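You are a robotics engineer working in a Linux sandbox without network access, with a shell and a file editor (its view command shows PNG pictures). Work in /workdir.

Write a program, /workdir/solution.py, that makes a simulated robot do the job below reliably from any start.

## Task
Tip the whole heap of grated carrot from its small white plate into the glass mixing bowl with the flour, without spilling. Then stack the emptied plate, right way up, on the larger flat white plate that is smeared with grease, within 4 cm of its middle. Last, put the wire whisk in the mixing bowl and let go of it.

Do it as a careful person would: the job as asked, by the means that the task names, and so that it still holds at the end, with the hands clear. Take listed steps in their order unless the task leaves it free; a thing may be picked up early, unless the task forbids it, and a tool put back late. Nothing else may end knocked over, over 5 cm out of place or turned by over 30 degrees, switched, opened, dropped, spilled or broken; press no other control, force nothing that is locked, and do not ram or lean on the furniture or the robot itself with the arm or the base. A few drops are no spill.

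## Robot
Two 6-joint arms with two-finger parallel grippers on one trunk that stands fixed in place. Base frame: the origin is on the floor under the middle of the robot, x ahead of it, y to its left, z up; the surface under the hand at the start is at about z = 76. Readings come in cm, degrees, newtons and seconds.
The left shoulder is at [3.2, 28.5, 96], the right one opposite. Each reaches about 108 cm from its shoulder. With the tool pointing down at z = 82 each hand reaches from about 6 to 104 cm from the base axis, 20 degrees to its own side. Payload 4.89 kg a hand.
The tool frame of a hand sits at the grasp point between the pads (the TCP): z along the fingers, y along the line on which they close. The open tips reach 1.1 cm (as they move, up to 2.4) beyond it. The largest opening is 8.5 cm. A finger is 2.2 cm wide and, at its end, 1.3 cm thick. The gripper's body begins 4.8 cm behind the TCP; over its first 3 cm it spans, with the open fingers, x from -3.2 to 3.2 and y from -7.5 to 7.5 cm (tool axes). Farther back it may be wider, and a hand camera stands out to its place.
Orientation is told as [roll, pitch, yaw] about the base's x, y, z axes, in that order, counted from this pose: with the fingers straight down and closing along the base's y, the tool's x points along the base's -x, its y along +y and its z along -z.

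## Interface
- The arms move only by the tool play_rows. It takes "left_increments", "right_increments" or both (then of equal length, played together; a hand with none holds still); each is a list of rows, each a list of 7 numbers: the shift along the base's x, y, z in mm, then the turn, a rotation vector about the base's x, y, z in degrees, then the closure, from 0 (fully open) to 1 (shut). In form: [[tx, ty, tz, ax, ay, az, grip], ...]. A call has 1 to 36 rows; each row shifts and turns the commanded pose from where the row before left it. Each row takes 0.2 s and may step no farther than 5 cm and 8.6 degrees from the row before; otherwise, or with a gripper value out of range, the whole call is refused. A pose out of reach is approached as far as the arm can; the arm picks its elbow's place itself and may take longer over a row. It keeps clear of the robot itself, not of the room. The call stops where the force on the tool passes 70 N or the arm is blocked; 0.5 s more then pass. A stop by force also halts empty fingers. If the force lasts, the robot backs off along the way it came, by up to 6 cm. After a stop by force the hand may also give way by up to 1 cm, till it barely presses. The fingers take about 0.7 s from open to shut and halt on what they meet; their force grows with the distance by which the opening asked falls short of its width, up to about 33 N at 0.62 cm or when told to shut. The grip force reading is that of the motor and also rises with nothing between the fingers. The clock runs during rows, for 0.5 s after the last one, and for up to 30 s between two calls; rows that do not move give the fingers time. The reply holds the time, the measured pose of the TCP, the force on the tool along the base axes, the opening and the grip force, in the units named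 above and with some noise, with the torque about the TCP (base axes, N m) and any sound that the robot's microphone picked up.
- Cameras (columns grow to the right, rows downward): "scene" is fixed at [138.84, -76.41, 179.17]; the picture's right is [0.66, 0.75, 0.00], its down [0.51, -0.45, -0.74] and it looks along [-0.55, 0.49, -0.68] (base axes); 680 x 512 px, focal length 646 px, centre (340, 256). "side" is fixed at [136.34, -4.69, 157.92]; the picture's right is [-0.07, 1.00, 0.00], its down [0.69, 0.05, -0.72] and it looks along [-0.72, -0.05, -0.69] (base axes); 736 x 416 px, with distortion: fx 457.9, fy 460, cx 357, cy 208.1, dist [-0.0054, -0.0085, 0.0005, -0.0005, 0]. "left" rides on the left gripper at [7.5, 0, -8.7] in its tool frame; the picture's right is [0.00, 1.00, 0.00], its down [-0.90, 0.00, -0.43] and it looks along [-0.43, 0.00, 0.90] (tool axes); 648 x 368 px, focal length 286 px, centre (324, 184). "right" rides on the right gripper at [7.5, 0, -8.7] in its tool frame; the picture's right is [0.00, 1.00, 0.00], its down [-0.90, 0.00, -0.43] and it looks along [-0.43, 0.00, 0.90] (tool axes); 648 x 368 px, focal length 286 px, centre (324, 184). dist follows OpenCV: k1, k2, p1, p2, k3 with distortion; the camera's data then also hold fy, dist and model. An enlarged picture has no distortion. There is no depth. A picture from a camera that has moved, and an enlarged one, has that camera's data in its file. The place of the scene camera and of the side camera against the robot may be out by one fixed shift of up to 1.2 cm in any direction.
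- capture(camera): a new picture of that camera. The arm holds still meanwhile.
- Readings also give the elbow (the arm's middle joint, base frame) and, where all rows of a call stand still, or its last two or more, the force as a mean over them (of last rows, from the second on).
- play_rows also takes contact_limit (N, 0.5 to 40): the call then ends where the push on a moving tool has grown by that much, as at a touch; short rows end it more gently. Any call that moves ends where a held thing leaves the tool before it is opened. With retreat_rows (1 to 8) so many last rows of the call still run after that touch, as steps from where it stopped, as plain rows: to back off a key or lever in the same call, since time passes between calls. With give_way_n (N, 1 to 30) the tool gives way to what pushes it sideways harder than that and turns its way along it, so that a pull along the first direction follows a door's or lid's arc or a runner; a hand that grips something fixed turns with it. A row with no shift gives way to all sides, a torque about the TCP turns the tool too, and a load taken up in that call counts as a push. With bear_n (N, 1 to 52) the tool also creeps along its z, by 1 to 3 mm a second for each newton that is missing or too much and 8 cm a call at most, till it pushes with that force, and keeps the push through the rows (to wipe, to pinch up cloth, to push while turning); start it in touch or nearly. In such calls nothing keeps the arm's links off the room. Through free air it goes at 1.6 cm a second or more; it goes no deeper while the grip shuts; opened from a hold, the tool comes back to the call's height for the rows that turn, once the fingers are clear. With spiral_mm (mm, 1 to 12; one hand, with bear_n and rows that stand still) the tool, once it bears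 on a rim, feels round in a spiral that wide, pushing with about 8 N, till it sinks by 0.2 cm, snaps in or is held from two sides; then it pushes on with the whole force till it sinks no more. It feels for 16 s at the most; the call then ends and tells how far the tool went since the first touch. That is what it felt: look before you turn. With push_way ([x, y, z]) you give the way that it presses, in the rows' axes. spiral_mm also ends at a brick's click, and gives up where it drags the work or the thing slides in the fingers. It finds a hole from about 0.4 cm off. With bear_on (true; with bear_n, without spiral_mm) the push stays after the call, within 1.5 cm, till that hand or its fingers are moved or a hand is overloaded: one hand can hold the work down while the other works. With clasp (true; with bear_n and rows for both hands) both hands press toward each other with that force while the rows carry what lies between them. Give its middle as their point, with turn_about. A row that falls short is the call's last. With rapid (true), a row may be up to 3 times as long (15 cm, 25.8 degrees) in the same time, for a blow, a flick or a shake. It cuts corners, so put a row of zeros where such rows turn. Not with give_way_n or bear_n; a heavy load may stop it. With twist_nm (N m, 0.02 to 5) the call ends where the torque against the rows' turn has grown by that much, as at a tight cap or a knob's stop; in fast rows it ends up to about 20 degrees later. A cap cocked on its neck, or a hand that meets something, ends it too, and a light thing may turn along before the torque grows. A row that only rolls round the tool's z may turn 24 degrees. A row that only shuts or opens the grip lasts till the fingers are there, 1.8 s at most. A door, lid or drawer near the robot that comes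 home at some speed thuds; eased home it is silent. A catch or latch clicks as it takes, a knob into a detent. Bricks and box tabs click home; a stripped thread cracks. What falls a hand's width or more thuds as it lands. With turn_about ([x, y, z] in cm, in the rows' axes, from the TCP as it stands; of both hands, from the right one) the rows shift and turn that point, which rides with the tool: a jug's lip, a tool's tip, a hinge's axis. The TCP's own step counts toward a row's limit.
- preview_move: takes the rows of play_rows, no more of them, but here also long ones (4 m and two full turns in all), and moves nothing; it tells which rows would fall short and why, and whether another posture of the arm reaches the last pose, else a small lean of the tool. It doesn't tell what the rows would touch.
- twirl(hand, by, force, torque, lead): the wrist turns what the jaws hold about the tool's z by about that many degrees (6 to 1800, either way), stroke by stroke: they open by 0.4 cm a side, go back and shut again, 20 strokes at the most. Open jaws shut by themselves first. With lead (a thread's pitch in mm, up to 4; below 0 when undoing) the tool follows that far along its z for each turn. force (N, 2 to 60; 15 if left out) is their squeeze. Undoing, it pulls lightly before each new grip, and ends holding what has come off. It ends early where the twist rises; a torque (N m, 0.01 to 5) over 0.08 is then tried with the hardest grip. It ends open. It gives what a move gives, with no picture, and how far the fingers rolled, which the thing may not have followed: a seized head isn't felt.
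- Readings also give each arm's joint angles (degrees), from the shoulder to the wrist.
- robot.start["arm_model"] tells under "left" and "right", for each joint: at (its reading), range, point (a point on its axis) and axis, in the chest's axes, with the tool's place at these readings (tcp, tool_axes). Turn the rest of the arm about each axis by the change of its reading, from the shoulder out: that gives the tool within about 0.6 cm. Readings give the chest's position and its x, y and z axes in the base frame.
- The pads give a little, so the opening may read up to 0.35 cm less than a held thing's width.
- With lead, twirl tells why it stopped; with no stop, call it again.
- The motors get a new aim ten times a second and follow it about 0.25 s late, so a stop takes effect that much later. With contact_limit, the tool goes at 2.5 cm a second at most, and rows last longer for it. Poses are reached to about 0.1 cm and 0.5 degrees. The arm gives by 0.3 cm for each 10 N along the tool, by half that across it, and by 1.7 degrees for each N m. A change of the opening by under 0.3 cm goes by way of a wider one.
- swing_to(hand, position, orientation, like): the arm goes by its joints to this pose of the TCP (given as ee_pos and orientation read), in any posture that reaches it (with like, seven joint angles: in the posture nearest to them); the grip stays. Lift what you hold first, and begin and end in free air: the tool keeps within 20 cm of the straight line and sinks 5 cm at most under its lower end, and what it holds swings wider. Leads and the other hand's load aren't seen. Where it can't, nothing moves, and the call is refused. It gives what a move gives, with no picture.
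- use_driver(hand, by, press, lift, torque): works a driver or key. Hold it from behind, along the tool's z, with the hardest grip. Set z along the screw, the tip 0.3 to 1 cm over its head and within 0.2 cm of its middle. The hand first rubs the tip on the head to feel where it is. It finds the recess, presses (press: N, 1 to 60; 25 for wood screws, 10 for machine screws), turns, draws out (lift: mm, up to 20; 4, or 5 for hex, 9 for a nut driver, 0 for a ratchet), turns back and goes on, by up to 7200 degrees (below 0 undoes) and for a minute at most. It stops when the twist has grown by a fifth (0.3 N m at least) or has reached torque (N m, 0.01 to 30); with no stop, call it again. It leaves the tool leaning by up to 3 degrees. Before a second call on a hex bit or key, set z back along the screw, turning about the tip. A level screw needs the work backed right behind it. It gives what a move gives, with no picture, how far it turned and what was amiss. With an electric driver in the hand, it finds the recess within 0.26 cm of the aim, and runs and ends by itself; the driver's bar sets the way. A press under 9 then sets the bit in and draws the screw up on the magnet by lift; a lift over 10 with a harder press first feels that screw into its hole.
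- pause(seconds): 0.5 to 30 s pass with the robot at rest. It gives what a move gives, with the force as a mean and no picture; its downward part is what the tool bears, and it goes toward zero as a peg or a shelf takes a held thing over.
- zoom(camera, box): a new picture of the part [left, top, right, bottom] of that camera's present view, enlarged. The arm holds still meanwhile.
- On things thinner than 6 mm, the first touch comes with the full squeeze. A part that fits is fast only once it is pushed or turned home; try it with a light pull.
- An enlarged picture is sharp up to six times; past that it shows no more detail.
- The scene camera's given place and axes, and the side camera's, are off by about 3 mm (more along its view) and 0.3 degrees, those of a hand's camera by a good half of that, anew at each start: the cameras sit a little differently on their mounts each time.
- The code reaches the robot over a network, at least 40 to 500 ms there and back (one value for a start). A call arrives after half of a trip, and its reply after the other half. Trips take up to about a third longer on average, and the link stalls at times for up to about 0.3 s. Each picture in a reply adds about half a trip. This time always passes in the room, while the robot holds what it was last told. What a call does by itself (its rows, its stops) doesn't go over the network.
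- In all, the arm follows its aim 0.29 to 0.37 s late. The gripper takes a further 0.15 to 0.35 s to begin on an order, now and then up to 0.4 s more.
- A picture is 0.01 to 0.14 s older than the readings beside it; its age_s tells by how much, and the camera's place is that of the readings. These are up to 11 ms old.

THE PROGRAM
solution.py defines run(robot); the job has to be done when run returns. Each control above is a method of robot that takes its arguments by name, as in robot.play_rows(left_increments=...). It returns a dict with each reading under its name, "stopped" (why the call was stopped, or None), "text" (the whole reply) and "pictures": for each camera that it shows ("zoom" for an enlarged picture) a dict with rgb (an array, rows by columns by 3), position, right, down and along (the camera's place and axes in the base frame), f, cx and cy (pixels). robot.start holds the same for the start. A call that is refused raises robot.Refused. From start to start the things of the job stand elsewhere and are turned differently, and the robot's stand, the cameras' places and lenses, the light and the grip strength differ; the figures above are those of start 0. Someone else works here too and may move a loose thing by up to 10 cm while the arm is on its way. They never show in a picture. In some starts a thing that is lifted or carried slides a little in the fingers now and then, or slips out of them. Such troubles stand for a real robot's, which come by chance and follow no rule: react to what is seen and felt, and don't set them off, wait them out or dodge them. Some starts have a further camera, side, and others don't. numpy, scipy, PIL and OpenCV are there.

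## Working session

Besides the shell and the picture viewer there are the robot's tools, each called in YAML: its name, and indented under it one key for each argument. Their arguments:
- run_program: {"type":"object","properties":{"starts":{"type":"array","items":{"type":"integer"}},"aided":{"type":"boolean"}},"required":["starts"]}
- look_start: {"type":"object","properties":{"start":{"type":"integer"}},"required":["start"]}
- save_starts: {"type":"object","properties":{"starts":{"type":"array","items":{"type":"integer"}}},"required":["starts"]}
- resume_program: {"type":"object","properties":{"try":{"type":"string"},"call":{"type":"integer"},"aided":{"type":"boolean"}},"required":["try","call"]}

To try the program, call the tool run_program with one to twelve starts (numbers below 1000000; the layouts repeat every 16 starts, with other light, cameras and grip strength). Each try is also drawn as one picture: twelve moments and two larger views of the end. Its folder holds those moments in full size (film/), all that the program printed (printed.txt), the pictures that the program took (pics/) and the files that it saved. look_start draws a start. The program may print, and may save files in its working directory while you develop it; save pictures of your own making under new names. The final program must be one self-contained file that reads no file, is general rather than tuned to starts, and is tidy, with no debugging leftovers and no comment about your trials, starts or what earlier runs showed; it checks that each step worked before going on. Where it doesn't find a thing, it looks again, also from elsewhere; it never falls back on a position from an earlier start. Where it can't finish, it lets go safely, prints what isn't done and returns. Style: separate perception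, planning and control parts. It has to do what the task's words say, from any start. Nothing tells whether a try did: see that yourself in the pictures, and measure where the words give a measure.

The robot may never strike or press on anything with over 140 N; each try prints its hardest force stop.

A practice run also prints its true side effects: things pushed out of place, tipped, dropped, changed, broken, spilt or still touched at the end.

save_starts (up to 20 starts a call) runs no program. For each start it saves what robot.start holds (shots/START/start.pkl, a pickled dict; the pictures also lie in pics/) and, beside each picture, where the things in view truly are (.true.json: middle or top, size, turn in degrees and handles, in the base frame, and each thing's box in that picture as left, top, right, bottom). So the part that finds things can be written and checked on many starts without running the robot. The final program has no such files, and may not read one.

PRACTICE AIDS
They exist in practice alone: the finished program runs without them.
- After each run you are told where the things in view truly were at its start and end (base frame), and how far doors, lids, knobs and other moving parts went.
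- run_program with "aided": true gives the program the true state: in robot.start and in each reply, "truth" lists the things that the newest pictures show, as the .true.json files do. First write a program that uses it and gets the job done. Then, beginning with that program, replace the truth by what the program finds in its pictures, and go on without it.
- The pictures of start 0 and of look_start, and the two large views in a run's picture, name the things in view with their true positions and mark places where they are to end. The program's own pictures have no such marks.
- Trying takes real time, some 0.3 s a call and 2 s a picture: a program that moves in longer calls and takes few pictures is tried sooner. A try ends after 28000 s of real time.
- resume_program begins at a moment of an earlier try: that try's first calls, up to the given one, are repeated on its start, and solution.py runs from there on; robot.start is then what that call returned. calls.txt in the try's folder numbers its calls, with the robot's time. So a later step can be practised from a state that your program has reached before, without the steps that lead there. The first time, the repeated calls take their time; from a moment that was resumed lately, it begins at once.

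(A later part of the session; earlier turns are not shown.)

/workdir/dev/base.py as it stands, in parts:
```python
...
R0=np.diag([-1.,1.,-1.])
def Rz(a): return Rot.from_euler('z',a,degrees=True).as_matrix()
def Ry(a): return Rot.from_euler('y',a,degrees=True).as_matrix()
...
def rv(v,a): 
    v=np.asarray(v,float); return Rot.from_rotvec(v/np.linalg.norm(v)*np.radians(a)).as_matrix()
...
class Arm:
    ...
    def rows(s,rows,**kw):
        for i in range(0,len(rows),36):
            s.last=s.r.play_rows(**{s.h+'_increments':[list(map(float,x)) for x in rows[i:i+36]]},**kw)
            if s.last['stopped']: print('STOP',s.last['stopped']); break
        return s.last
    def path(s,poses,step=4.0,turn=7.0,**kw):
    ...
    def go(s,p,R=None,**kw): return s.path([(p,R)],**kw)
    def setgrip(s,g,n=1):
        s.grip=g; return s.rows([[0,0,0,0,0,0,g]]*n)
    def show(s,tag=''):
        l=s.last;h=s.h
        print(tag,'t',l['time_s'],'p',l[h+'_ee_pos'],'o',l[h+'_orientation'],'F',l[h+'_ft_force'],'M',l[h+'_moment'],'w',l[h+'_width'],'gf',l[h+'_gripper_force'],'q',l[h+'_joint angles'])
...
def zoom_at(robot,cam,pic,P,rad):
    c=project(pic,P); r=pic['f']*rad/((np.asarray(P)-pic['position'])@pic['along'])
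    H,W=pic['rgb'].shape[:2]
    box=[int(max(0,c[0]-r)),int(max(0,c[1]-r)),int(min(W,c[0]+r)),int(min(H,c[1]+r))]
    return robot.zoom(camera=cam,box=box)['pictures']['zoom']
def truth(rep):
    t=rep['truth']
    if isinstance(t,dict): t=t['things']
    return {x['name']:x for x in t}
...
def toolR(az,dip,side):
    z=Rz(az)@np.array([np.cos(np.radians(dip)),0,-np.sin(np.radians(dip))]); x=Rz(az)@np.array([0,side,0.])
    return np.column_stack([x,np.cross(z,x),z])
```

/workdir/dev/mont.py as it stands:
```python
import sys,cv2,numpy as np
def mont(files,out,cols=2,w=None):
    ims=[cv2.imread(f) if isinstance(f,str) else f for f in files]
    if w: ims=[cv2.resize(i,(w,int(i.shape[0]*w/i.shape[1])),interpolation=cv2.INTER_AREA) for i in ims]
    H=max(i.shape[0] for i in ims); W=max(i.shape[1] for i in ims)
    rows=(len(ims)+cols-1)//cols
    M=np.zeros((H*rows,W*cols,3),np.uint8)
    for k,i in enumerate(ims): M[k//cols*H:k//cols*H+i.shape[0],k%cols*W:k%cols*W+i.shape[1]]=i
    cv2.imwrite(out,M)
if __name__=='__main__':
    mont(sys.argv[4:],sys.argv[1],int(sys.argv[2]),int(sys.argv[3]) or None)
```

resume_program:
  try: "004_start8"
  call: 40
  aided: true

```text
start 8: the program ran to its end; ended at 99 s after 25 calls; force stops 0; side effects: carrot plate tipped; carrot plate is still touched; picture: runs/005_start8/film.png
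truly, at the start (base frame, cm): plate middle [90.9, -21.8, 77.6], turned -90.0 degrees; glass mixing bowl middle [93.3, -2.5, 80.5], turned -90.0 degrees; used side plate middle [51.3, -18.8, 77.0], turned -5.0 degrees; whisk middle [79.4, 16.2, 77.9], turned -11.0 degrees
truly, at the end (base frame, cm): plate middle [93.1, -2.1, 93.1], turned 159.0 degrees; glass mixing bowl middle [93.3, -2.5, 80.5], turned -90.0 degrees; used side plate middle [51.3, -18.8, 77.0], turned -5.0 degrees; whisk middle [79.4, 16.2, 77.9], turned -11.0 degrees; mug middle [78.8, -9.0, 80.4], turned 134.0 degrees; bottle cap middle [105.2, -13.9, 97.0], turned -90.0 degrees; egg middle [80.4, 2.1, 78.3], turned -87.0 degrees; oil bottle middle [105.2, -13.9, 86.8], turned -90.0 degrees; measuring spoon middle [79.6, 9.7, 77.1], turned 131.0 degrees; striped place mat middle [79.5, 16.3, 76.1], turned -90.0 degrees; cereal bowl middle [74.5, -38.5, 79.4], turned -90.0 degrees; striped place mat middle [111.2, -27.2, 76.1], turned -3.0 degrees; striped place mat middle [113.0, 11.6, 76.1], turned -90.0 degrees; saucer middle [108.9, 25.2, 77.5], turned -90.0 degrees; fried meat patty middle [109.0, 25.2, 77.3], turned 15.0 degrees; baking powder packet middle [86.8, 32.7, 77.1], turned -89.0 degrees
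100 t 61.9 p [85.95, -7.26, 94.35] o [-74.8, 75.8, 165.8] F [-0.2, 0.2, -2.4] M [-0.13, 0.1, 0.02] w 0.36 gf 32.4 q [0.2, 52.7, 0.0, 61.3, 16.4, -29.3, 7.1]
   plate [92.8, -1.5, 92.8] 99 -173.0
wait t 73.8 p [85.95, -7.26, 94.35] o [-74.8, 75.8, 165.8] F [0.5, -0.3, -2.6] M [-0.13, 0.15, -0.01] w 0.36 gf 31.8 q [0.2, 52.7, 0.0, 61.3, 16.4, -29.3, 7.1]
   plate [92.8, -1.5, 92.8] 99 -173.0
120 t 79.4 p [86.54, -8.39, 94.09] o [-103.3, 58.5, 139.5] F [0.5, -0.5, -1.7] M [-0.11, 0.08, 0.0] w 0.36 gf 31.5 q [-0.6, 51.8, 0.0, 71.3, 47.3, -29.2, 43.3]
   plate [93.1, -2.2, 93.2] 119 159.0
shake 2 t 85.3 p [86.51, -8.34, 94.02] o [-103.3, 58.5, 139.5] F [0.5, -0.2, -1.8] M [-0.15, 0.1, 0.03] w 0.36 gf 32.0 q [-0.6, 51.8, 0.0, 71.4, 47.4, -29.3, 43.3]
   plate [93.1, -2.1, 93.1] 119 159.0
shake 4.5 t 91.5 p [86.59, -8.35, 94.05] o [-103.0, 58.3, 139.6] F [0.0, 0.5, -1.8] M [-0.14, 0.11, -0.02] w 0.36 gf 32.3 q [-0.6, 51.9, 0.0, 71.1, 47.0, -29.3, 43.3]
   plate [93.2, -2.2, 93.1] 119 159.0
shake 8 t 97.2 p [86.54, -8.31, 94.07] o [-103.0, 58.3, 139.6] F [-0.3, -0.2, -1.2] M [-0.12, 0.14, 0.01] w 0.36 gf 31.7 q [-0.5, 51.8, 0.0, 71.2, 47.0, -29.4, 43.2]
   plate [93.1, -2.1, 93.1] 119 159.0
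```

```bash
cd /workdir; F=$(ls runs/005_start8/pics/*zoom.png | tail -7); echo $F; python3 -c "
import sys,cv2; sys.path.insert(0,'dev'); from mont import mont
F='''$F'''.split()
mont([cv2.imread(f)[:,200:450] for f in F[:6]]+[cv2.resize(cv2.imread(F[6]),(490,368))[:,120:370]],'tmp/a.png',7)"
```

```text
runs/005_start8/pics/055_zoom.png runs/005_start8/pics/060_zoom.png runs/005_start8/pics/065_zoom.png runs/005_start8/pics/070_zoom.png runs/005_start8/pics/075_zoom.png runs/005_start8/pics/080_zoom.png runs/005_start8/pics/081_zoom.png
```

View /workdir/tmp/a.png

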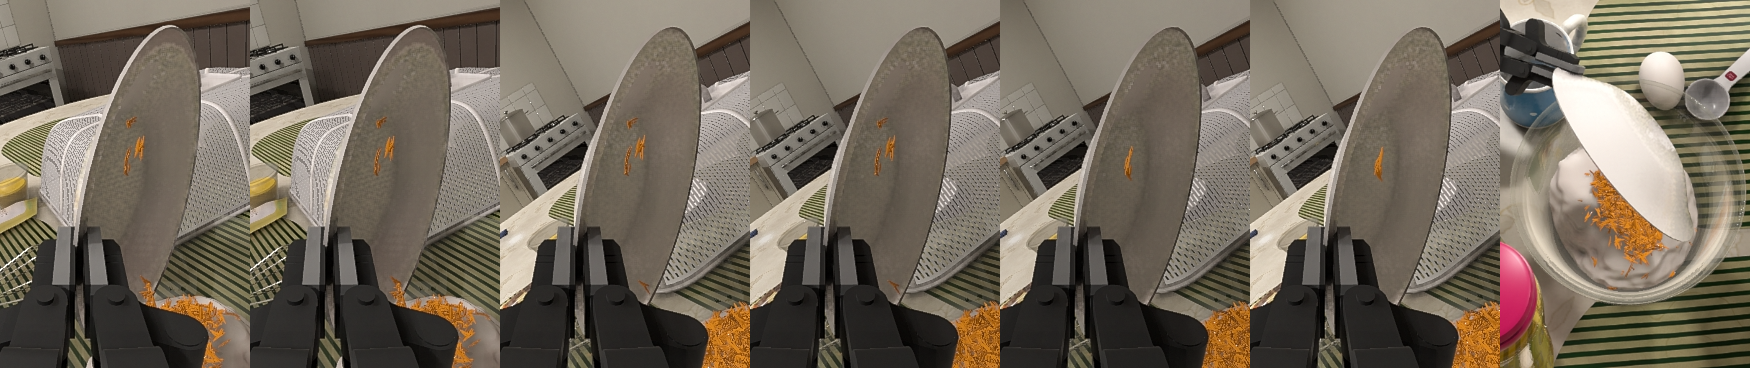

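```bash
cd /workdir; cat > dev/e5.py <<'EOF'
def T(robot,names,cam='scene'):
    r=robot.capture(camera=cam); t=truth(r)
    for n in names:
        if n in t: print('   ',n,t[n]['centre'],t[n]['tilt'],t[n]['yaw'],t[n]['foot_top_z'])
    return r['pictures'][cam],t
def run(robot):
    A=Arm(robot,'right'); A.last=robot.pause(seconds=0.5); A.grip=1
    p,R=A.pose(); d=Rz(-60)@np.array([1,0,0.]); B=np.array([93.3,-2.5,84.5]); lip=B-1.5*d; ax=np.cross(Z,d)
    def pose(th,dl): 
        M=rv(ax,th); return lip+dl+M@(p-lip),M@R
    A.path([pose(-t,Z*t/18) for t in np.arange(5,120.1,5)]); A.show('level')
    pic,t=T(robot,['plate','used side plate'])
    S=np.array([51.3,-18.8,0])
    az=60; h=Rz(az)@np.array([1,0,0.]); R=toolR(az,34,1)
    G=S-h*(8.9+0.7); 
    A.go(G+Z*95,R,step=3,turn=4); A.show('over')
    T(robot,['plate'],'right')
    A.go(G+Z*84,R); A.go(G+Z*78,R,contact_limit=2.5,step=0.25); A.show('down')
    pic,t=T(robot,['plate','used side plate']); zoom_at(robot,'scene',pic,S+Z*78,14)
    pic,t=T(robot,[],'right')
    p,R=A.pose(); up=R[:,1]*np.sign(R[2,1])
    A.grip=1-2.4/8.5
    A.rows([[*(up*10/4),0,0,0,1-(0.4+0.5*k)/8.5] for k in range(1,5)]+[[0,0,0,0,0,0,A.grip]]*3); A.show('open')
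    pic,t=T(robot,['plate','used side plate'],'right')
    p,R=A.pose()
    A.go(p-h*3.5,R,step=0.4); A.show('back')
    pic,t=T(robot,['plate','used side plate'],'right')
    A.go(p-h*6+Z*20,R); A.show('up')
    pic,t=T(robot,['plate','used side plate']); zoom_at(robot,'scene',pic,S+Z*78,14)
    # whisk
    L=Arm(robot,'left'); L.last=A.last; L.grip=1-4/8.5
    u=Rz(-11)@np.array([1,0,0.]); Wc=np.array([79.4,16.2,77.9])
    R=Rz(-11)@Ry(-25)@R0
    G=Wc-7*u; G[2]=78.9
    L.go(G+Z*15-u*5,R); pic,t=T(robot,['whisk'],'left'); zoom_at(robot,'left',pic,Wc,14)
    L.go(G-R[:,2]*4,R);  pic,t=T(robot,['whisk'],'left')
    L.go(G,R,contact_limit=5); L.show('at'); pic,t=T(robot,['whisk'],'left')
    L.rows([[0,0,0,0,0,0,L.grip]]*6); L.show('tare')
    L.setgrip(1,3); L.show('shut'); pic,t=T(robot,['whisk'],'left')
    L.go(G+Z*14-u*3,R,step=1.5); L.rows([[0,0,0,0,0,0,1]]*8); L.show('lift'); pic,t=T(robot,['whisk'],'left')
    zoom_at(robot,'scene',robot.capture(camera='scene')['pictures']['scene'],Wc+Z*14,16)
EOF
cat dev/base.py dev/e5.py > solution.py; tail -3 runs/005_start8/calls.txt
```

```text
63 97.6 s capture
64 98.3 s zoom
65 98.9 s zoom
```

resume_program:
  try: "005_start8"
  call: 65
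  aided: true

```text
start 8: the program ran to its end; ended at 156 s after 33 calls; force stops 0; side effects: whisk is still touched; picture: runs/006_start8/film.png
truly, at the start (base frame, cm): plate middle [90.9, -21.8, 77.6], turned -90.0 degrees; glass mixing bowl middle [93.3, -2.5, 80.5], turned -90.0 degrees; used side plate middle [51.3, -18.8, 77.0], turned -5.0 degrees; whisk middle [79.4, 16.2, 77.9], turned -11.0 degrees
truly, at the end (base frame, cm): plate middle [53.4, -19.5, 78.1], turned -52.0 degrees; glass mixing bowl middle [93.3, -2.5, 80.5], turned -90.0 degrees; used side plate middle [51.3, -18.8, 77.0], turned -5.0 degrees; whisk middle [76.5, 16.8, 91.9], turned -11.0 degrees; striped place mat middle [79.5, 16.3, 76.1], turned -90.0 degrees; measuring spoon middle [79.6, 9.7, 77.1], turned 131.0 degrees; egg middle [80.4, 2.1, 78.3], turned -87.0 degrees; baking powder packet middle [86.8, 32.7, 77.1], turned -89.0 degrees; cereal bowl middle [74.5, -38.5, 79.4], turned -90.0 degrees; mug middle [78.8, -9.0, 80.4], turned 134.0 degrees; tub lid middle [93.7, 38.8, 81.6], turned -90.0 degrees; margarine tub middle [93.7, 38.8, 78.8], turned -90.0 degrees; saucer middle [108.9, 25.2, 77.5], turned -90.0 degrees; fried meat patty middle [109.0, 25.2, 77.3], turned 15.0 degrees
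level t 106.4 p [80.02, 2.89, 89.15] o [59.9, 0.3, -70.3] F [-0.7, 0.7, -1.3] M [-0.05, 0.14, 0.02] w 0.36 gf 32.5 q [23.1, 50.6, 0.0, 58.8, -10.7, -92.8, -88.1]
    plate [89.0, 4.4, 87.7] 6 -92.0 [84.9, 90.4]
    used side plate [51.3, -18.8, 77.0] 0 -5.0 [76.0, 78.0]
over t 111.3 p [47.47, -26.32, 94.86] o [56.2, -0.4, -30.8] F [0.0, 0.4, -1.7] M [-0.13, 0.11, 0.0] w 0.36 gf 32.1 q [-28.3, 14.6, 0.0, 121.2, -40.1, -33.9, -175.6]
    plate [53.4, -19.6, 92.8] 7 -52.0 [90.3, 95.4]
down t 124.4 p [46.99, -26.39, 80.6] o [55.9, 0.1, -31.3] F [-0.6, 0.4, -0.7] M [0.03, 0.05, 0.0] w 0.36 gf 32.1 q [-28.8, 33.6, 0.0, 125.4, -17.4, -34.2, -175.6]
    plate [53.0, -19.7, 78.5] 7 -52.0 [76.1, 81.0]
    used side plate [51.3, -18.8, 77.0] 0 -5.0 [76.0, 78.0]
open t 128.9 p [47.22, -26.14, 81.4] o [55.7, 0.2, -31.3] F [-0.2, -0.3, -1.3] M [-0.02, 0.01, -0.02] w 2.39 gf 0.6 q [-28.0, 32.1, 0.0, 125.1, -18.2, -34.4, -174.2]
    plate [53.2, -19.7, 78.2] 2 -53.0 [76.4, 80.0]
    used side plate [51.3, -18.8, 77.0] 0 -5.0 [76.0, 78.0]
back t 131.0 p [47.08, -26.44, 81.37] o [55.7, 0.2, -31.3] F [-0.1, -0.4, -0.1] M [0.03, 0.0, 0.01] w 2.39 gf 0.0 q [-28.7, 32.4, 0.0, 125.3, -18.7, -34.3, -175.4]
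    plate [53.2, -19.7, 78.2] 1 -53.0 [76.5, 79.8]
    used side plate [51.3, -18.8, 77.0] 0 -5.0 [76.0, 78.0]
up t 132.9 p [46.95, -26.52, 82.48] o [55.7, 0.2, -31.8] F [-0.2, -0.1, -0.5] M [0.02, -0.01, -0.02] w 2.39 gf 0.1 q [-29.0, 30.4, 0.0, 125.7, -19.9, -34.4, -175.0]
    plate [53.3, -19.6, 78.4] 5 -53.0 [76.1, 80.8]
    used side plate [51.3, -18.8, 77.0] 0 -5.0 [76.0, 78.0]
    whisk [79.4, 16.2, 77.9] 15 -11.0 [73.3, 82.5]
    whisk [79.4, 16.2, 77.9] 15 -11.0 [73.3, 82.5]
at t 142.8 p [72.57, 17.61, 78.83] o [-0.2, -25.5, -10.9] F [-0.1, -0.1, -0.3] M [0.01, 0.0, -0.01] w 4.03 gf 0.1 q [8.9, 40.3, 0.0, 104.5, 170.2, 89.0, -1.9]
    whisk [79.4, 16.2, 77.9] 15 -11.0 [73.3, 82.5]
tare t 145.7 p [72.56, 17.61, 78.83] o [-0.2, -25.5, -10.9] F [0.2, 0.6, -0.6] M [0.0, 0.02, 0.0] w 4.03 gf 0.1 q [8.9, 40.3, 0.0, 104.5, 170.2, 89.0, -1.9]
shut t 147.9 p [72.56, 17.61, 78.83] o [-0.2, -25.5, -10.9] F [-0.1, 0.1, -0.3] M [0.02, 0.02, 0.0] w 1.83 gf 35.5 q [8.9, 40.3, 0.0, 104.5, 170.2, 88.9, -1.9]
    whisk [79.4, 16.2, 77.9] 15 -11.0 [73.3, 82.6]
lift t 154.3 p [69.63, 18.11, 92.91] o [0.3, -24.6, -11.1] F [-1.0, -0.8, -0.8] M [-0.03, 0.01, -0.03] w 1.83 gf 35.8 q [9.0, 23.1, 0.0, 105.3, 153.0, 89.4, -1.9]
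    whisk [76.5, 16.8, 91.9] 15 -11.0 [87.5, 96.4]
```

```bash
cd /workdir; F=$(ls runs/006_start8/pics/*.png | awk -F/ '{split($4,a,"_"); if (a[1]+0>81) print $0}'); echo $F | sed 's#runs/006_start8/pics/##g'; cat runs/006_start8/printed.txt | head -3;  python3 dev/mont.py tmp/a.png 3 520 $(echo "$F" | grep -v scene)
```

```text
082_zoom.png 087_scene.png 089_right.png 095_scene.png 096_zoom.png 097_right.png 099_right.png 101_right.png 104_scene.png 105_zoom.png 107_left.png 108_zoom.png 110_left.png 113_left.png 116_left.png 120_left.png 121_scene.png 122_zoom.png
level t 106.4 p [80.02, 2.89, 89.15] o [59.9, 0.3, -70.3] F [-0.7, 0.7, -1.3] M [-0.05, 0.14, 0.02] w 0.36 gf 32.5 q [23.1, 50.6, 0.0, 58.8, -10.7, -92.8, -88.1]
    plate [89.0, 4.4, 87.7] 6 -92.0 [84.9, 90.4]
    used side plate [51.3, -18.8, 77.0] 0 -5.0 [76.0, 78.0]
```

View /workdir/tmp/a.png

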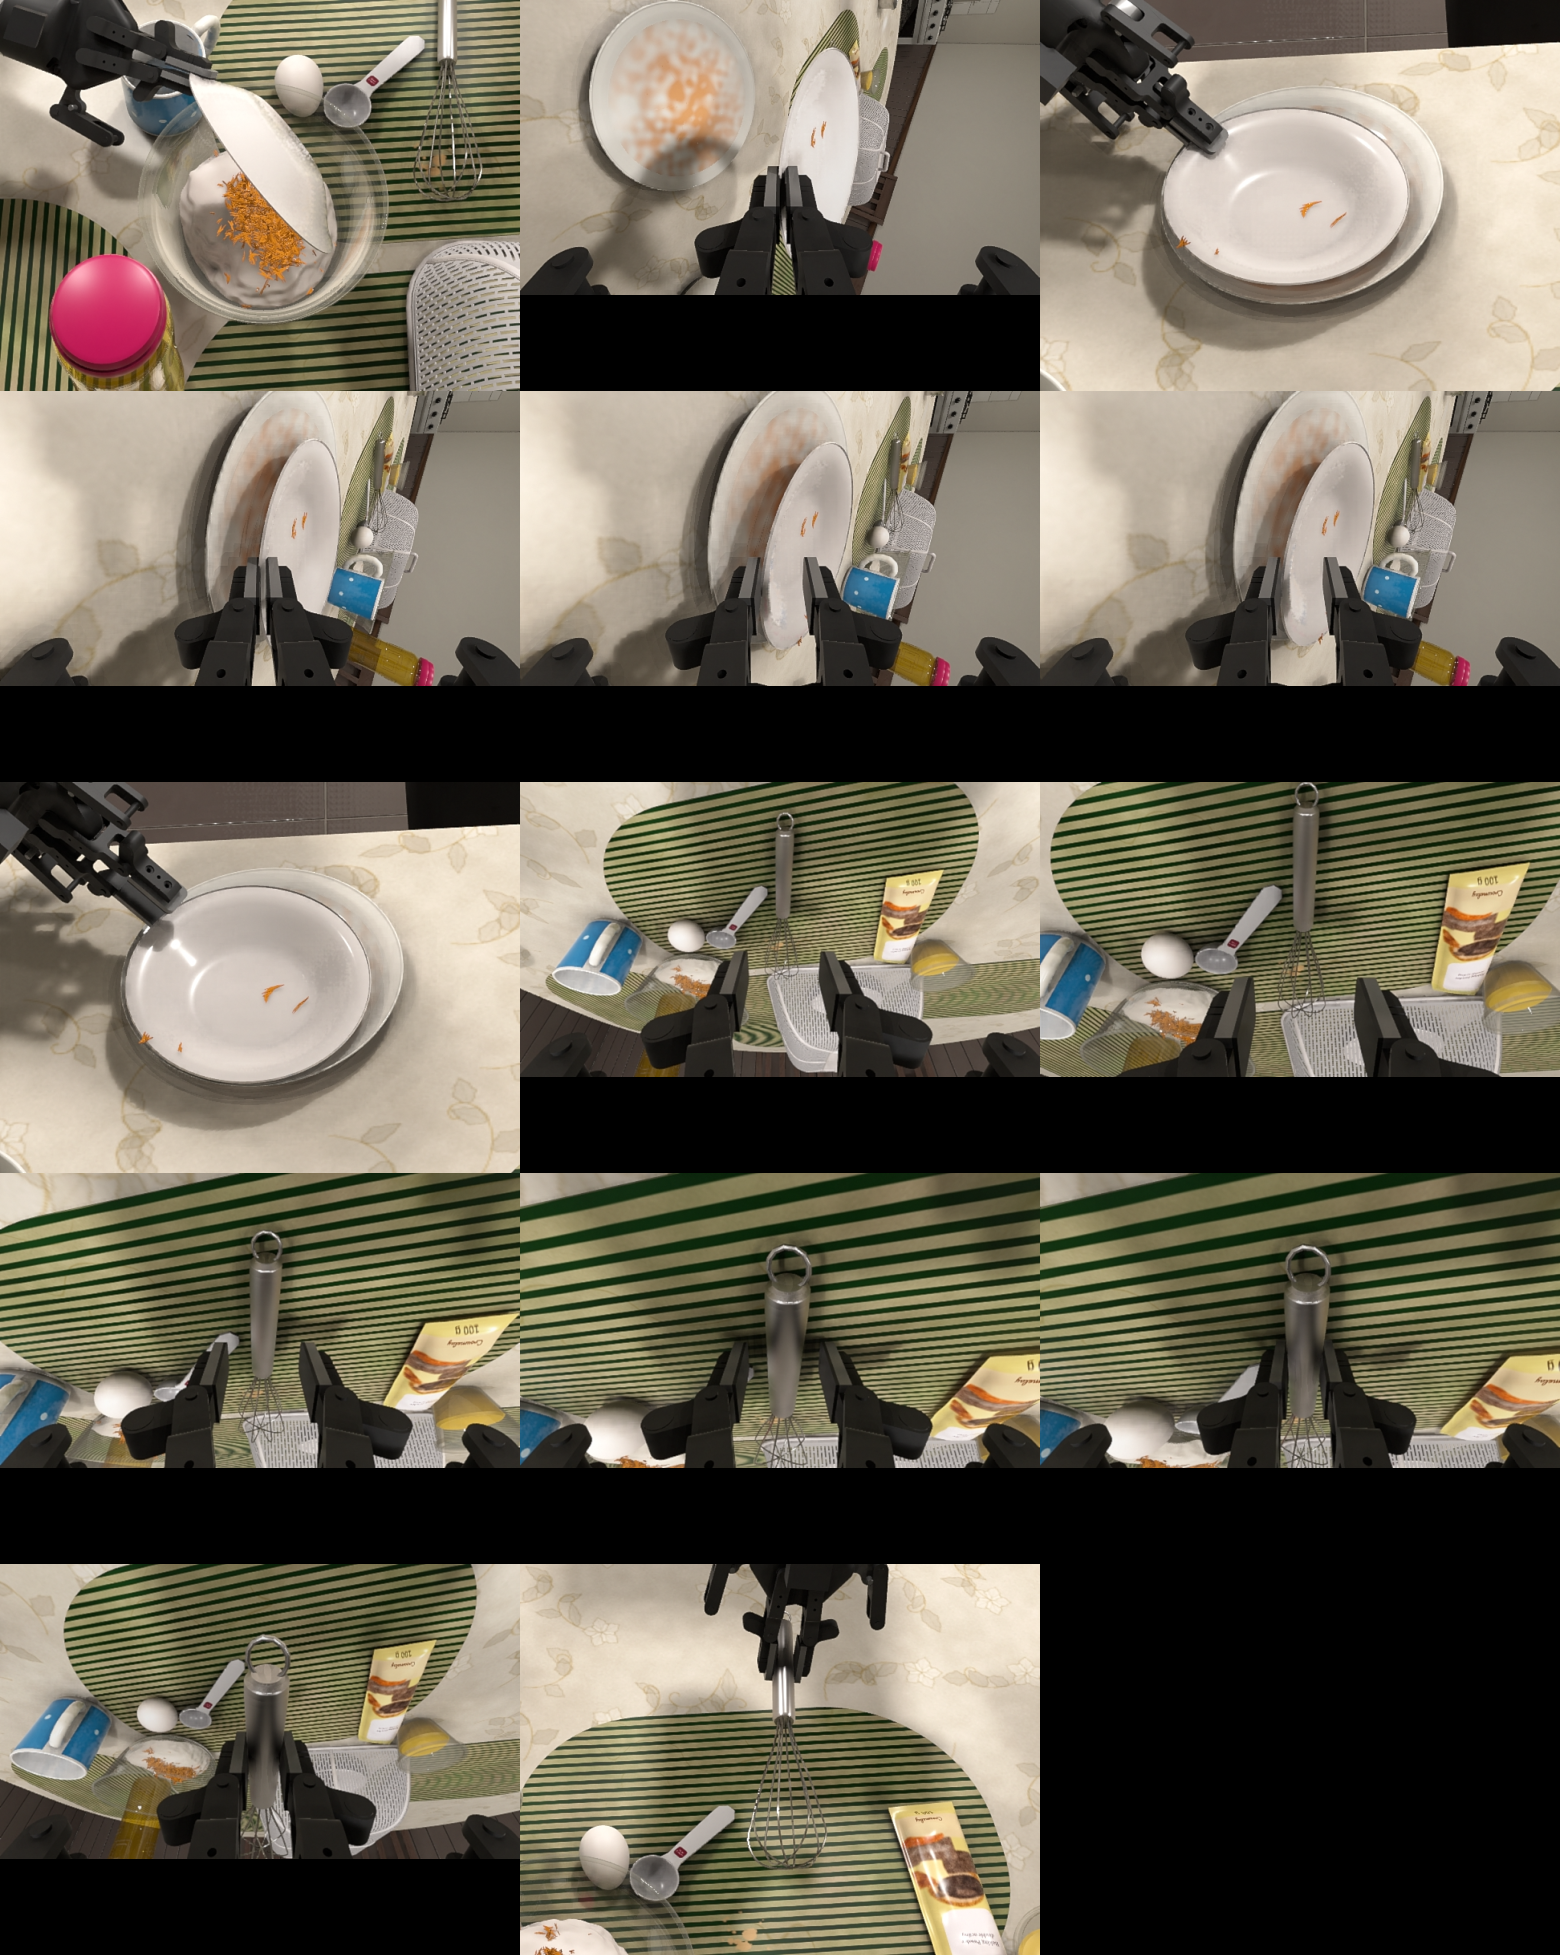

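```bash
cd /workdir; cat > dev/e6.py <<'EOF'
def T(robot,names,cam='scene'):
    r=robot.capture(camera=cam); t=truth(r)
    for n in names:
        if n in t: print('   ',n,t[n]['centre'],t[n]['tilt'],t[n]['yaw'],t[n]['foot_top_z'])
    return r['pictures'][cam],t
def run(robot):
    A=Arm(robot,'right'); A.last=robot.pause(seconds=0.5); A.grip=1-2.4/8.5
    p,R=A.pose(); h=Rz(59)@np.array([1,0,0.])
    A.go(p-Z*1.0,Rz(-3)@R); p,R=A.pose()
    A.go(p-h*3.5,Rz(-15)@R,step=0.4,turn=2); A.show('back'); T(robot,['plate'])
    p,R=A.pose(); A.go(p+Z*20+[0,-8,0],Rz(-25)@R); A.show('up'); T(robot,['plate'])
    L=Arm(robot,'left'); L.last=A.last; L.grip=1
    B=np.array([93.3,-2.5,0]); az=-27; u=Rz(az)@np.array([1,0,0.])
    pitch=17
    R=Rz(az)@Ry(-25+5+pitch)@R0
    G=B+u*(7.2-20.45*np.cos(np.radians(pitch)))
    L.go(G+Z*98,R,step=2.5); L.show('over'); pic,t=T(robot,['whisk'],'left')
    L.go(G+Z*92,R)
    for z in np.arange(91,87.4,-0.5):
        L.go(G+Z*z,R); L.rows([[0,0,0,0,0,0,1]]*4); L.show(z)
        m=np.array(L.last['left_moment']); 
        if np.linalg.norm(m)>0.16: break
    pic,t=T(robot,['whisk']); zoom_at(robot,'scene',pic,B+Z*83-u*5,18); zoom_at(robot,'side',robot.start['pictures'].get('side',robot.capture(camera='side')['pictures']['side']),B+Z*83-u*5,18)
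    L.setgrip(1-3.5/8.5,6); L.show('open')
    pic,t=T(robot,['whisk'],'left')
    L.go(L.pose()[0]+Z*12,R,step=1.5)
    L.last=robot.pause(seconds=3)
    pic,t=T(robot,['whisk','glass mixing bowl']); zoom_at(robot,'scene',pic,B+Z*83-u*5,18); zoom_at(robot,'side',robot.capture(camera='side')['pictures']['side'],B+Z*83-u*5,18)
    pic,t=T(robot,['whisk'],'left')
EOF
cat dev/base.py dev/e6.py > solution.py; tail -1 runs/006_start8/calls.txt
```

```text
98 156.0 s zoom
```

resume_program:
  try: "006_start8"
  call: 98
  aided: true

```text
start 8: the program ran to its end; ended at 211 s after 38 calls; force stops 0; side effects: none; picture: runs/007_start8/film.png
truly, at the start (base frame, cm): plate middle [90.9, -21.8, 77.6], turned -90.0 degrees; glass mixing bowl middle [93.3, -2.5, 80.5], turned -90.0 degrees; used side plate middle [51.3, -18.8, 77.0], turned -5.0 degrees; whisk middle [79.4, 16.2, 77.9], turned -11.0 degrees
truly, at the end (base frame, cm): plate middle [53.0, -18.9, 78.1], turned -49.0 degrees; glass mixing bowl middle [93.1, -2.5, 80.5], turned -90.0 degrees; used side plate middle [51.3, -18.8, 77.0], turned -5.0 degrees; whisk middle [89.2, -0.4, 85.3], turned -26.0 degrees; egg middle [80.4, 2.1, 78.3], turned -87.0 degrees; measuring spoon middle [79.6, 9.7, 77.1], turned 131.0 degrees; mug middle [78.8, -9.0, 80.4], turned 134.0 degrees; striped place mat middle [79.5, 16.4, 76.1], turned -91.0 degrees; bottle cap middle [105.2, -13.9, 97.0], turned -90.0 degrees; oil bottle middle [105.2, -13.9, 86.8], turned -90.0 degrees; cereal bowl middle [74.5, -38.5, 79.4], turned -90.0 degrees; baking powder packet middle [86.8, 32.8, 77.1], turned -89.0 degrees; striped place mat middle [113.0, 11.6, 76.1], turned -90.0 degrees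; saucer middle [108.9, 25.2, 77.5], turned -90.0 degrees; fried meat patty middle [109.0, 25.2, 77.3], turned 15.0 degrees; tub lid middle [93.7, 38.8, 81.6], turned -90.0 degrees
back t 160.8 p [45.04, -29.67, 81.62] o [56.1, 0.1, -50.2] F [-0.5, 0.0, 0.4] M [-0.02, -0.01, -0.02] w 2.41 gf 0.1 q [-35.9, 21.7, 0.0, 138.7, 0.5, -36.4, -155.4]
    plate [53.0, -18.9, 78.1] 0 -49.0 [76.6, 79.6]
up t 163.6 p [45.06, -37.75, 101.67] o [55.8, -0.2, -75.1] F [-0.5, -0.1, -0.5] M [0.0, 0.01, -0.03] w 2.41 gf 0.0 q [-45.2, -18.8, 0.0, 131.3, -31.1, -44.3, -134.4]
    plate [53.0, -18.9, 78.1] 0 -49.0 [76.6, 79.6]
over t 167.2 p [82.34, 3.09, 97.97] o [-0.1, -3.2, -27.3] F [0.1, -0.1, -0.1] M [0.01, 0.01, 0.0] w 1.81 gf 35.7 q [17.8, 53.2, 0.0, 36.5, 92.9, 89.4, -9.5]
    whisk [87.9, 0.2, 94.5] 21 -27.0 [87.1, 101.9]
91.0 t 172.4 p [82.3, 3.08, 90.95] o [0.2, -2.9, -26.8] F [-0.1, -0.7, -0.6] M [0.01, 0.0, 0.0] w 1.81 gf 36.0 q [18.0, 54.6, 0.0, 44.2, 101.6, 89.7, -8.8]
90.5 t 175.5 p [82.22, 3.2, 90.53] o [-0.3, -3.0, -27.3] F [0.5, 0.1, -0.3] M [-0.01, -0.01, 0.01] w 1.81 gf 36.0 q [17.7, 54.3, 0.0, 45.3, 102.6, 89.2, -9.5]
90.0 t 178.6 p [82.34, 3.06, 90.03] o [0.2, -2.8, -26.8] F [0.4, 0.3, -0.8] M [-0.02, 0.0, 0.0] w 1.81 gf 36.1 q [18.0, 55.0, 0.0, 44.9, 102.7, 89.8, -8.8]
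89.5 t 181.8 p [82.22, 3.12, 89.51] o [0.0, -3.3, -27.3] F [0.7, -0.1, -0.8] M [-0.02, 0.02, -0.01] w 1.81 gf 35.6 q [17.9, 54.6, 0.0, 46.4, 104.3, 89.4, -9.4]
89.0 t 184.9 p [82.37, 3.1, 89.0] o [-0.2, -2.9, -26.7] F [0.6, 0.0, -0.7] M [0.0, -0.01, 0.0] w 1.81 gf 35.3 q [17.8, 55.3, 0.0, 45.7, 103.8, 89.4, -8.9]
88.5 t 188.0 p [82.24, 3.13, 88.53] o [0.0, -3.3, -27.3] F [-0.1, 0.2, -0.6] M [0.0, 0.05, 0.01] w 1.81 gf 36.3 q [17.9, 55.0, 0.0, 47.2, 105.4, 89.5, -9.4]
88.0 t 191.0 p [82.39, 3.06, 88.19] o [0.2, -3.0, -26.7] F [1.4, -0.3, 4.5] M [-0.07, -0.09, -0.04] w 1.81 gf 35.7 q [18.0, 55.7, 0.0, 46.3, 105.0, 89.8, -8.8]
87.5 t 194.1 p [82.28, 3.06, 87.64] o [-0.1, -3.2, -27.2] F [0.5, 0.4, 5.8] M [-0.11, -0.17, 0.03] w 1.81 gf 35.8 q [17.9, 55.5, 0.0, 47.5, 106.2, 89.4, -9.3]
    whisk [87.9, 0.2, 84.1] 21 -27.0 [76.7, 91.5]
open t 199.8 p [82.26, 3.04, 87.65] o [-0.3, -3.1, -27.2] F [0.4, 0.1, 0.0] M [0.03, -0.02, 0.02] w 3.45 gf 0.0 q [17.8, 55.6, 0.0, 47.3, 105.9, 89.2, -9.3]
    whisk [89.2, -0.4, 85.3] 11 -26.0 [80.3, 90.3]
    whisk [89.2, -0.4, 85.3] 11 -26.0 [80.3, 90.3]
    glass mixing bowl [93.1, -2.5, 80.5] 1 -90.0 [75.9, 85.1]
    whisk [89.2, -0.4, 85.3] 11 -26.0 [80.3, 90.3]
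```

```bash
cd /workdir; F=$(ls runs/007_start8/pics/*.png | awk -F/ '{split($4,a,"_"); if (a[1]+0>122) print $0}'); echo $F | sed 's#runs/007_start8/pics/##g';  python3 dev/mont.py tmp/a.png 3 520 $(echo "$F" | grep -v -e scene -e side | tail -6)
```

```text
124_zoom.png 129_scene.png 131_scene.png 133_left.png 154_scene.png 155_zoom.png 156_side.png 157_zoom.png 159_left.png 163_scene.png 164_zoom.png 165_side.png 166_zoom.png 167_left.png
```

View /workdir/tmp/a.png

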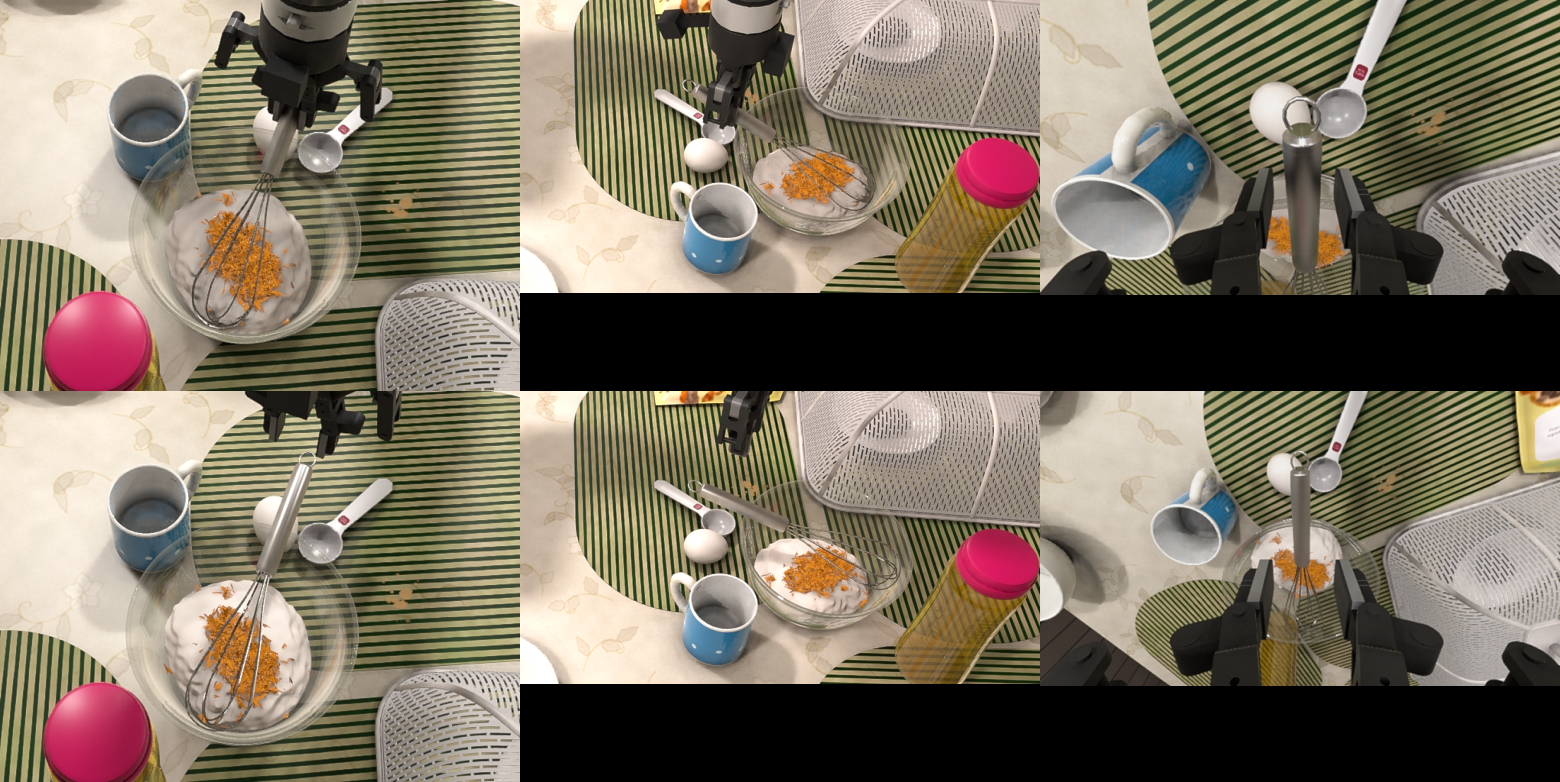

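```bash
cd /workdir; cat > dev/e7.py <<'EOF'
def T(robot,names,cam='scene'):
    r=robot.capture(camera=cam); t=truth(r)
    for n in names:
        if n in t: print('   ',n,t[n]['centre'],t[n]['tilt'],t[n]['yaw'],t[n]['foot_top_z'])
    return r['pictures'][cam],t
def FM(robot,n,tag):
    F=[];M=[]
    for i in range(n):
        r=robot.pause(seconds=1); F.append(r['left_ft_force']); M.append(r['left_moment'])
    print(tag,np.mean(F,0).round(3),np.std(F,0).round(2),np.mean(M,0).round(4),np.std(M,0).round(3))
def run(robot):
    L=Arm(robot,'left'); L.last=robot.pause(seconds=0.5); L.grip=1
    B=np.array([93.3,-2.5,0]); az=-27; u=Rz(az)@np.array([1,0,0.])
    def pose(pitch,rt,zt):
        R=Rz(az)@Ry(-20+pitch)@R0; c,s=np.cos(np.radians(pitch)),np.sin(np.radians(pitch))
        return B+u*(rt-20.45*c)+Z*(zt+20.45*s-1.3*0+1.4),R
    L.go(*pose(10,5,92),step=2.5); FM(robot,25,'held')
    L.go(*pose(40,3,86),step=2.5)
    for z in np.arange(82,76.9,-0.7):
        L.go(*pose(40,3,z)); L.rows([[0,0,0,0,0,0,1]]*4); L.show(round(z,1)); 
        m=np.array(L.last['left_moment']); 
        if np.linalg.norm(m)>0.1: break
    pic,t=T(robot,['whisk','glass mixing bowl'],'side'); zoom_at(robot,'side',pic,B+Z*83-u*5,14)
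    L.go(*pose(40,3,86),step=2.5)
    L.go(*pose(14,7.8,87),step=2.5)
    for z in np.arange(83.5,80.9,-0.4):
        L.go(*pose(14,7.8,z)); L.rows([[0,0,0,0,0,0,1]]*4); L.show(round(z,1)); 
        m=np.array(L.last['left_moment']); f=np.array(L.last['left_ft_force'])
        if np.linalg.norm(m)>0.08 or f[2]>0.8: break
    pic,t=T(robot,['whisk','glass mixing bowl'],'side'); zoom_at(robot,'side',pic,B+Z*83-u*5,14)
    L.setgrip(1-3.5/8.5,1); 
    for i in range(4): pic,t=T(robot,['whisk'],'side')
    L.go(L.pose()[0]+Z*12,None,step=1.5)
    L.go(*pose(10,5,92),step=2.5); FM(robot,25,'empty')
    pic,t=T(robot,['whisk','glass mixing bowl'],'side'); zoom_at(robot,'side',pic,B+Z*83-u*5,14)
EOF
cat dev/base.py dev/e7.py > solution.py
```

```text
(no output)
```

resume_program:
  try: "006_start8"
  call: 98
  aided: true

```text
start 8: the program ran to its end; ended at 318 s after 96 calls; force stops 0; side effects: egg was pushed out of place; picture: runs/008_start8/film.png
truly, at the start (base frame, cm): plate middle [90.9, -21.8, 77.6], turned -90.0 degrees; glass mixing bowl middle [93.3, -2.5, 80.5], turned -90.0 degrees; used side plate middle [51.3, -18.8, 77.0], turned -5.0 degrees; whisk middle [79.4, 16.2, 77.9], turned -11.0 degrees
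truly, at the end (base frame, cm): plate middle [53.0, -18.9, 78.1], turned -49.0 degrees; glass mixing bowl middle [93.2, -2.5, 80.5], turned -90.0 degrees; used side plate middle [51.3, -18.8, 77.0], turned -5.0 degrees; whisk middle [82.5, 2.5, 84.6], turned -36.0 degrees; egg middle [80.7, 0.7, 78.3], turned -90.0 degrees; measuring spoon middle [79.6, 9.7, 77.1], turned 131.0 degrees; mug middle [78.8, -9.0, 80.4], turned 134.0 degrees; striped place mat middle [79.5, 16.3, 76.1], turned -91.0 degrees; cereal bowl middle [74.5, -38.5, 79.4], turned -90.0 degrees; bottle cap middle [105.2, -13.9, 97.0], turned -90.0 degrees; oil bottle middle [105.2, -13.9, 86.8], turned -90.0 degrees; baking powder packet middle [86.8, 32.7, 77.1], turned -89.0 degrees; striped place mat middle [113.0, 11.6, 76.1], turned -90.0 degrees; tub lid middle [93.7, 38.8, 81.6], turned -90.0 degrees; saucer middle [108.9, 25.2, 77.5], turned -90.0 degrees; fried meat patty middle [109.0, 25.2, 77.3], turned 15.0 degrees
.6 t 219.0 p [80.9, 3.93, 98.71] o [-0.2, 8.6, -27.1] F [0.3, 0.6, 0.4] M [0.05, 0.03, 0.05] w 1.81 gf 35.9 q [18.1, 68.7, 0.0, 2.5, 62.7, 91.1, -8.9]
79.9 t 222.1 p [80.8, 3.91, 98.54] o [-0.2, 8.7, -27.1] F [-0.7, 0.1, -0.1] M [0.03, 0.01, 0.0] w 1.81 gf 35.6 q [18.1, 67.8, 0.0, 4.6, 63.7, 91.2, -8.9]
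79.2 t 225.2 p [80.79, 3.92, 98.33] o [0.3, 8.9, -27.0] F [0.8, -0.8, -0.2] M [0.04, 0.03, 0.0] w 1.81 gf 36.1 q [18.3, 68.0, 0.0, 4.4, 63.6, 91.6, -8.7]
78.5 t 228.3 p [80.74, 3.93, 98.12] o [0.1, 9.3, -27.1] F [-0.5, 0.4, -1.0] M [0.0, 0.0, 0.02] w 1.81 gf 35.1 q [18.2, 69.5, 0.0, 1.5, 61.8, 91.5, -8.7]
77.8 t 231.4 p [80.74, 3.95, 97.84] o [0.1, 9.5, -27.1] F [0.5, -0.1, -1.0] M [0.01, -0.01, -0.05] w 1.81 gf 36.2 q [18.2, 69.1, 0.0, 2.8, 62.5, 91.5, -8.7]
77.1 t 234.5 p [80.68, 3.95, 97.56] o [0.0, 9.7, -27.1] F [-0.4, 0.2, 0.0] M [-0.02, -0.01, 0.02] w 1.81 gf 35.6 q [18.2, 68.6, 0.0, 4.2, 63.2, 91.5, -8.7]
    whisk [85.4, 1.6, 92.8] 33 -27.0 [83.0, 102.6]
    glass mixing bowl [93.3, -2.5, 80.5] 0 -90.0 [76.0, 85.0]
83.5 t 242.0 p [82.57, 3.0, 89.75] o [-0.2, -6.2, -27.1] F [0.6, 0.4, 0.2] M [-0.04, 0.02, 0.03] w 1.81 gf 35.7 q [17.7, 53.3, 0.0, 49.4, 108.8, 88.8, -9.4]
83.1 t 245.3 p [82.55, 2.9, 89.44] o [0.3, -6.0, -26.6] F [-0.5, -0.3, -0.8] M [0.0, 0.0, 0.02] w 1.81 gf 35.8 q [17.9, 53.6, 0.0, 49.3, 108.8, 89.3, -8.7]
82.7 t 248.4 p [82.58, 3.03, 89.09] o [-0.2, -6.1, -27.1] F [0.9, 0.7, -0.7] M [0.01, 0.04, -0.01] w 1.81 gf 36.3 q [17.7, 53.5, 0.0, 49.9, 109.5, 88.8, -9.4]
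82.3 t 251.5 p [82.58, 2.92, 88.66] o [-0.2, -6.1, -27.1] F [0.6, -0.5, -0.5] M [-0.05, 0.01, 0.0] w 1.81 gf 36.2 q [17.7, 53.8, 0.0, 50.1, 109.9, 88.8, -9.3]
81.9 t 254.6 p [82.58, 2.93, 88.22] o [0.1, -5.5, -27.1] F [0.2, -0.1, -1.7] M [0.0, 0.02, 0.0] w 1.81 gf 35.9 q [17.8, 54.4, 0.0, 49.4, 109.2, 89.2, -9.2]
81.5 t 257.6 p [82.6, 2.98, 88.02] o [-0.2, -6.4, -27.1] F [0.4, 0.9, 2.7] M [-0.05, -0.08, -0.01] w 1.81 gf 35.9 q [17.7, 54.0, 0.0, 50.9, 111.1, 88.8, -9.3]
    whisk [88.3, 0.1, 84.9] 20 -27.0 [78.2, 91.6]
    glass mixing bowl [93.2, -2.5, 80.5] 0 -90.0 [76.1, 85.0]
    whisk [82.5, 2.5, 84.6] 42 -37.0 [73.3, 95.9]
    whisk [82.5, 2.5, 84.6] 42 -37.0 [73.3, 95.9]
    whisk [82.5, 2.5, 84.6] 42 -37.0 [73.3, 95.9]
    whisk [82.5, 2.5, 84.6] 42 -37.0 [73.3, 95.9]
empty [-0.164  0.048 -0.016] [0.57 0.52 0.6 ] [ 0.0016 -0.0052 -0.0004] [0.02  0.019 0.02 ]
    whisk [82.5, 2.5, 84.6] 42 -36.0 [73.4, 95.8]
    glass mixing bowl [93.2, -2.5, 80.5] 0 -90.0 [76.0, 85.1]
```

```bash
cd /workdir; head -3 runs/008_start8/printed.txt; F=$(ls runs/008_start8/pics/*zoom.png | tail -3); python3 dev/mont.py tmp/a.png 2 0 $(echo "$F" | tail -2) runs/007_start8/pics/157_zoom.png runs/007_start8/pics/166_zoom.png
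```

```text
held [ 0.2   -0.04  -0.452] [0.47 0.36 0.43] [ 0.0052  0.0084 -0.0008] [0.017 0.02  0.022]
82.0 t 212.9 p [80.99, 3.81, 98.92] o [0.0, 8.1, -27.1] F [0.1, 0.2, 0.5] M [0.02, 0.03, 0.04] w 1.81 gf 35.9 q [18.2, 68.6, 0.0, 2.4, 63.0, 91.2, -8.8]
81.3 t 215.9 p [80.86, 3.83, 98.84] o [0.0, 8.2, -27.1] F [0.3, 0.1, -0.4] M [0.02, 0.02, 0.01] w 1.81 gf 35.8 q [18.2, 66.8, 0.0, 6.3, 65.0, 91.2, -8.8]
```

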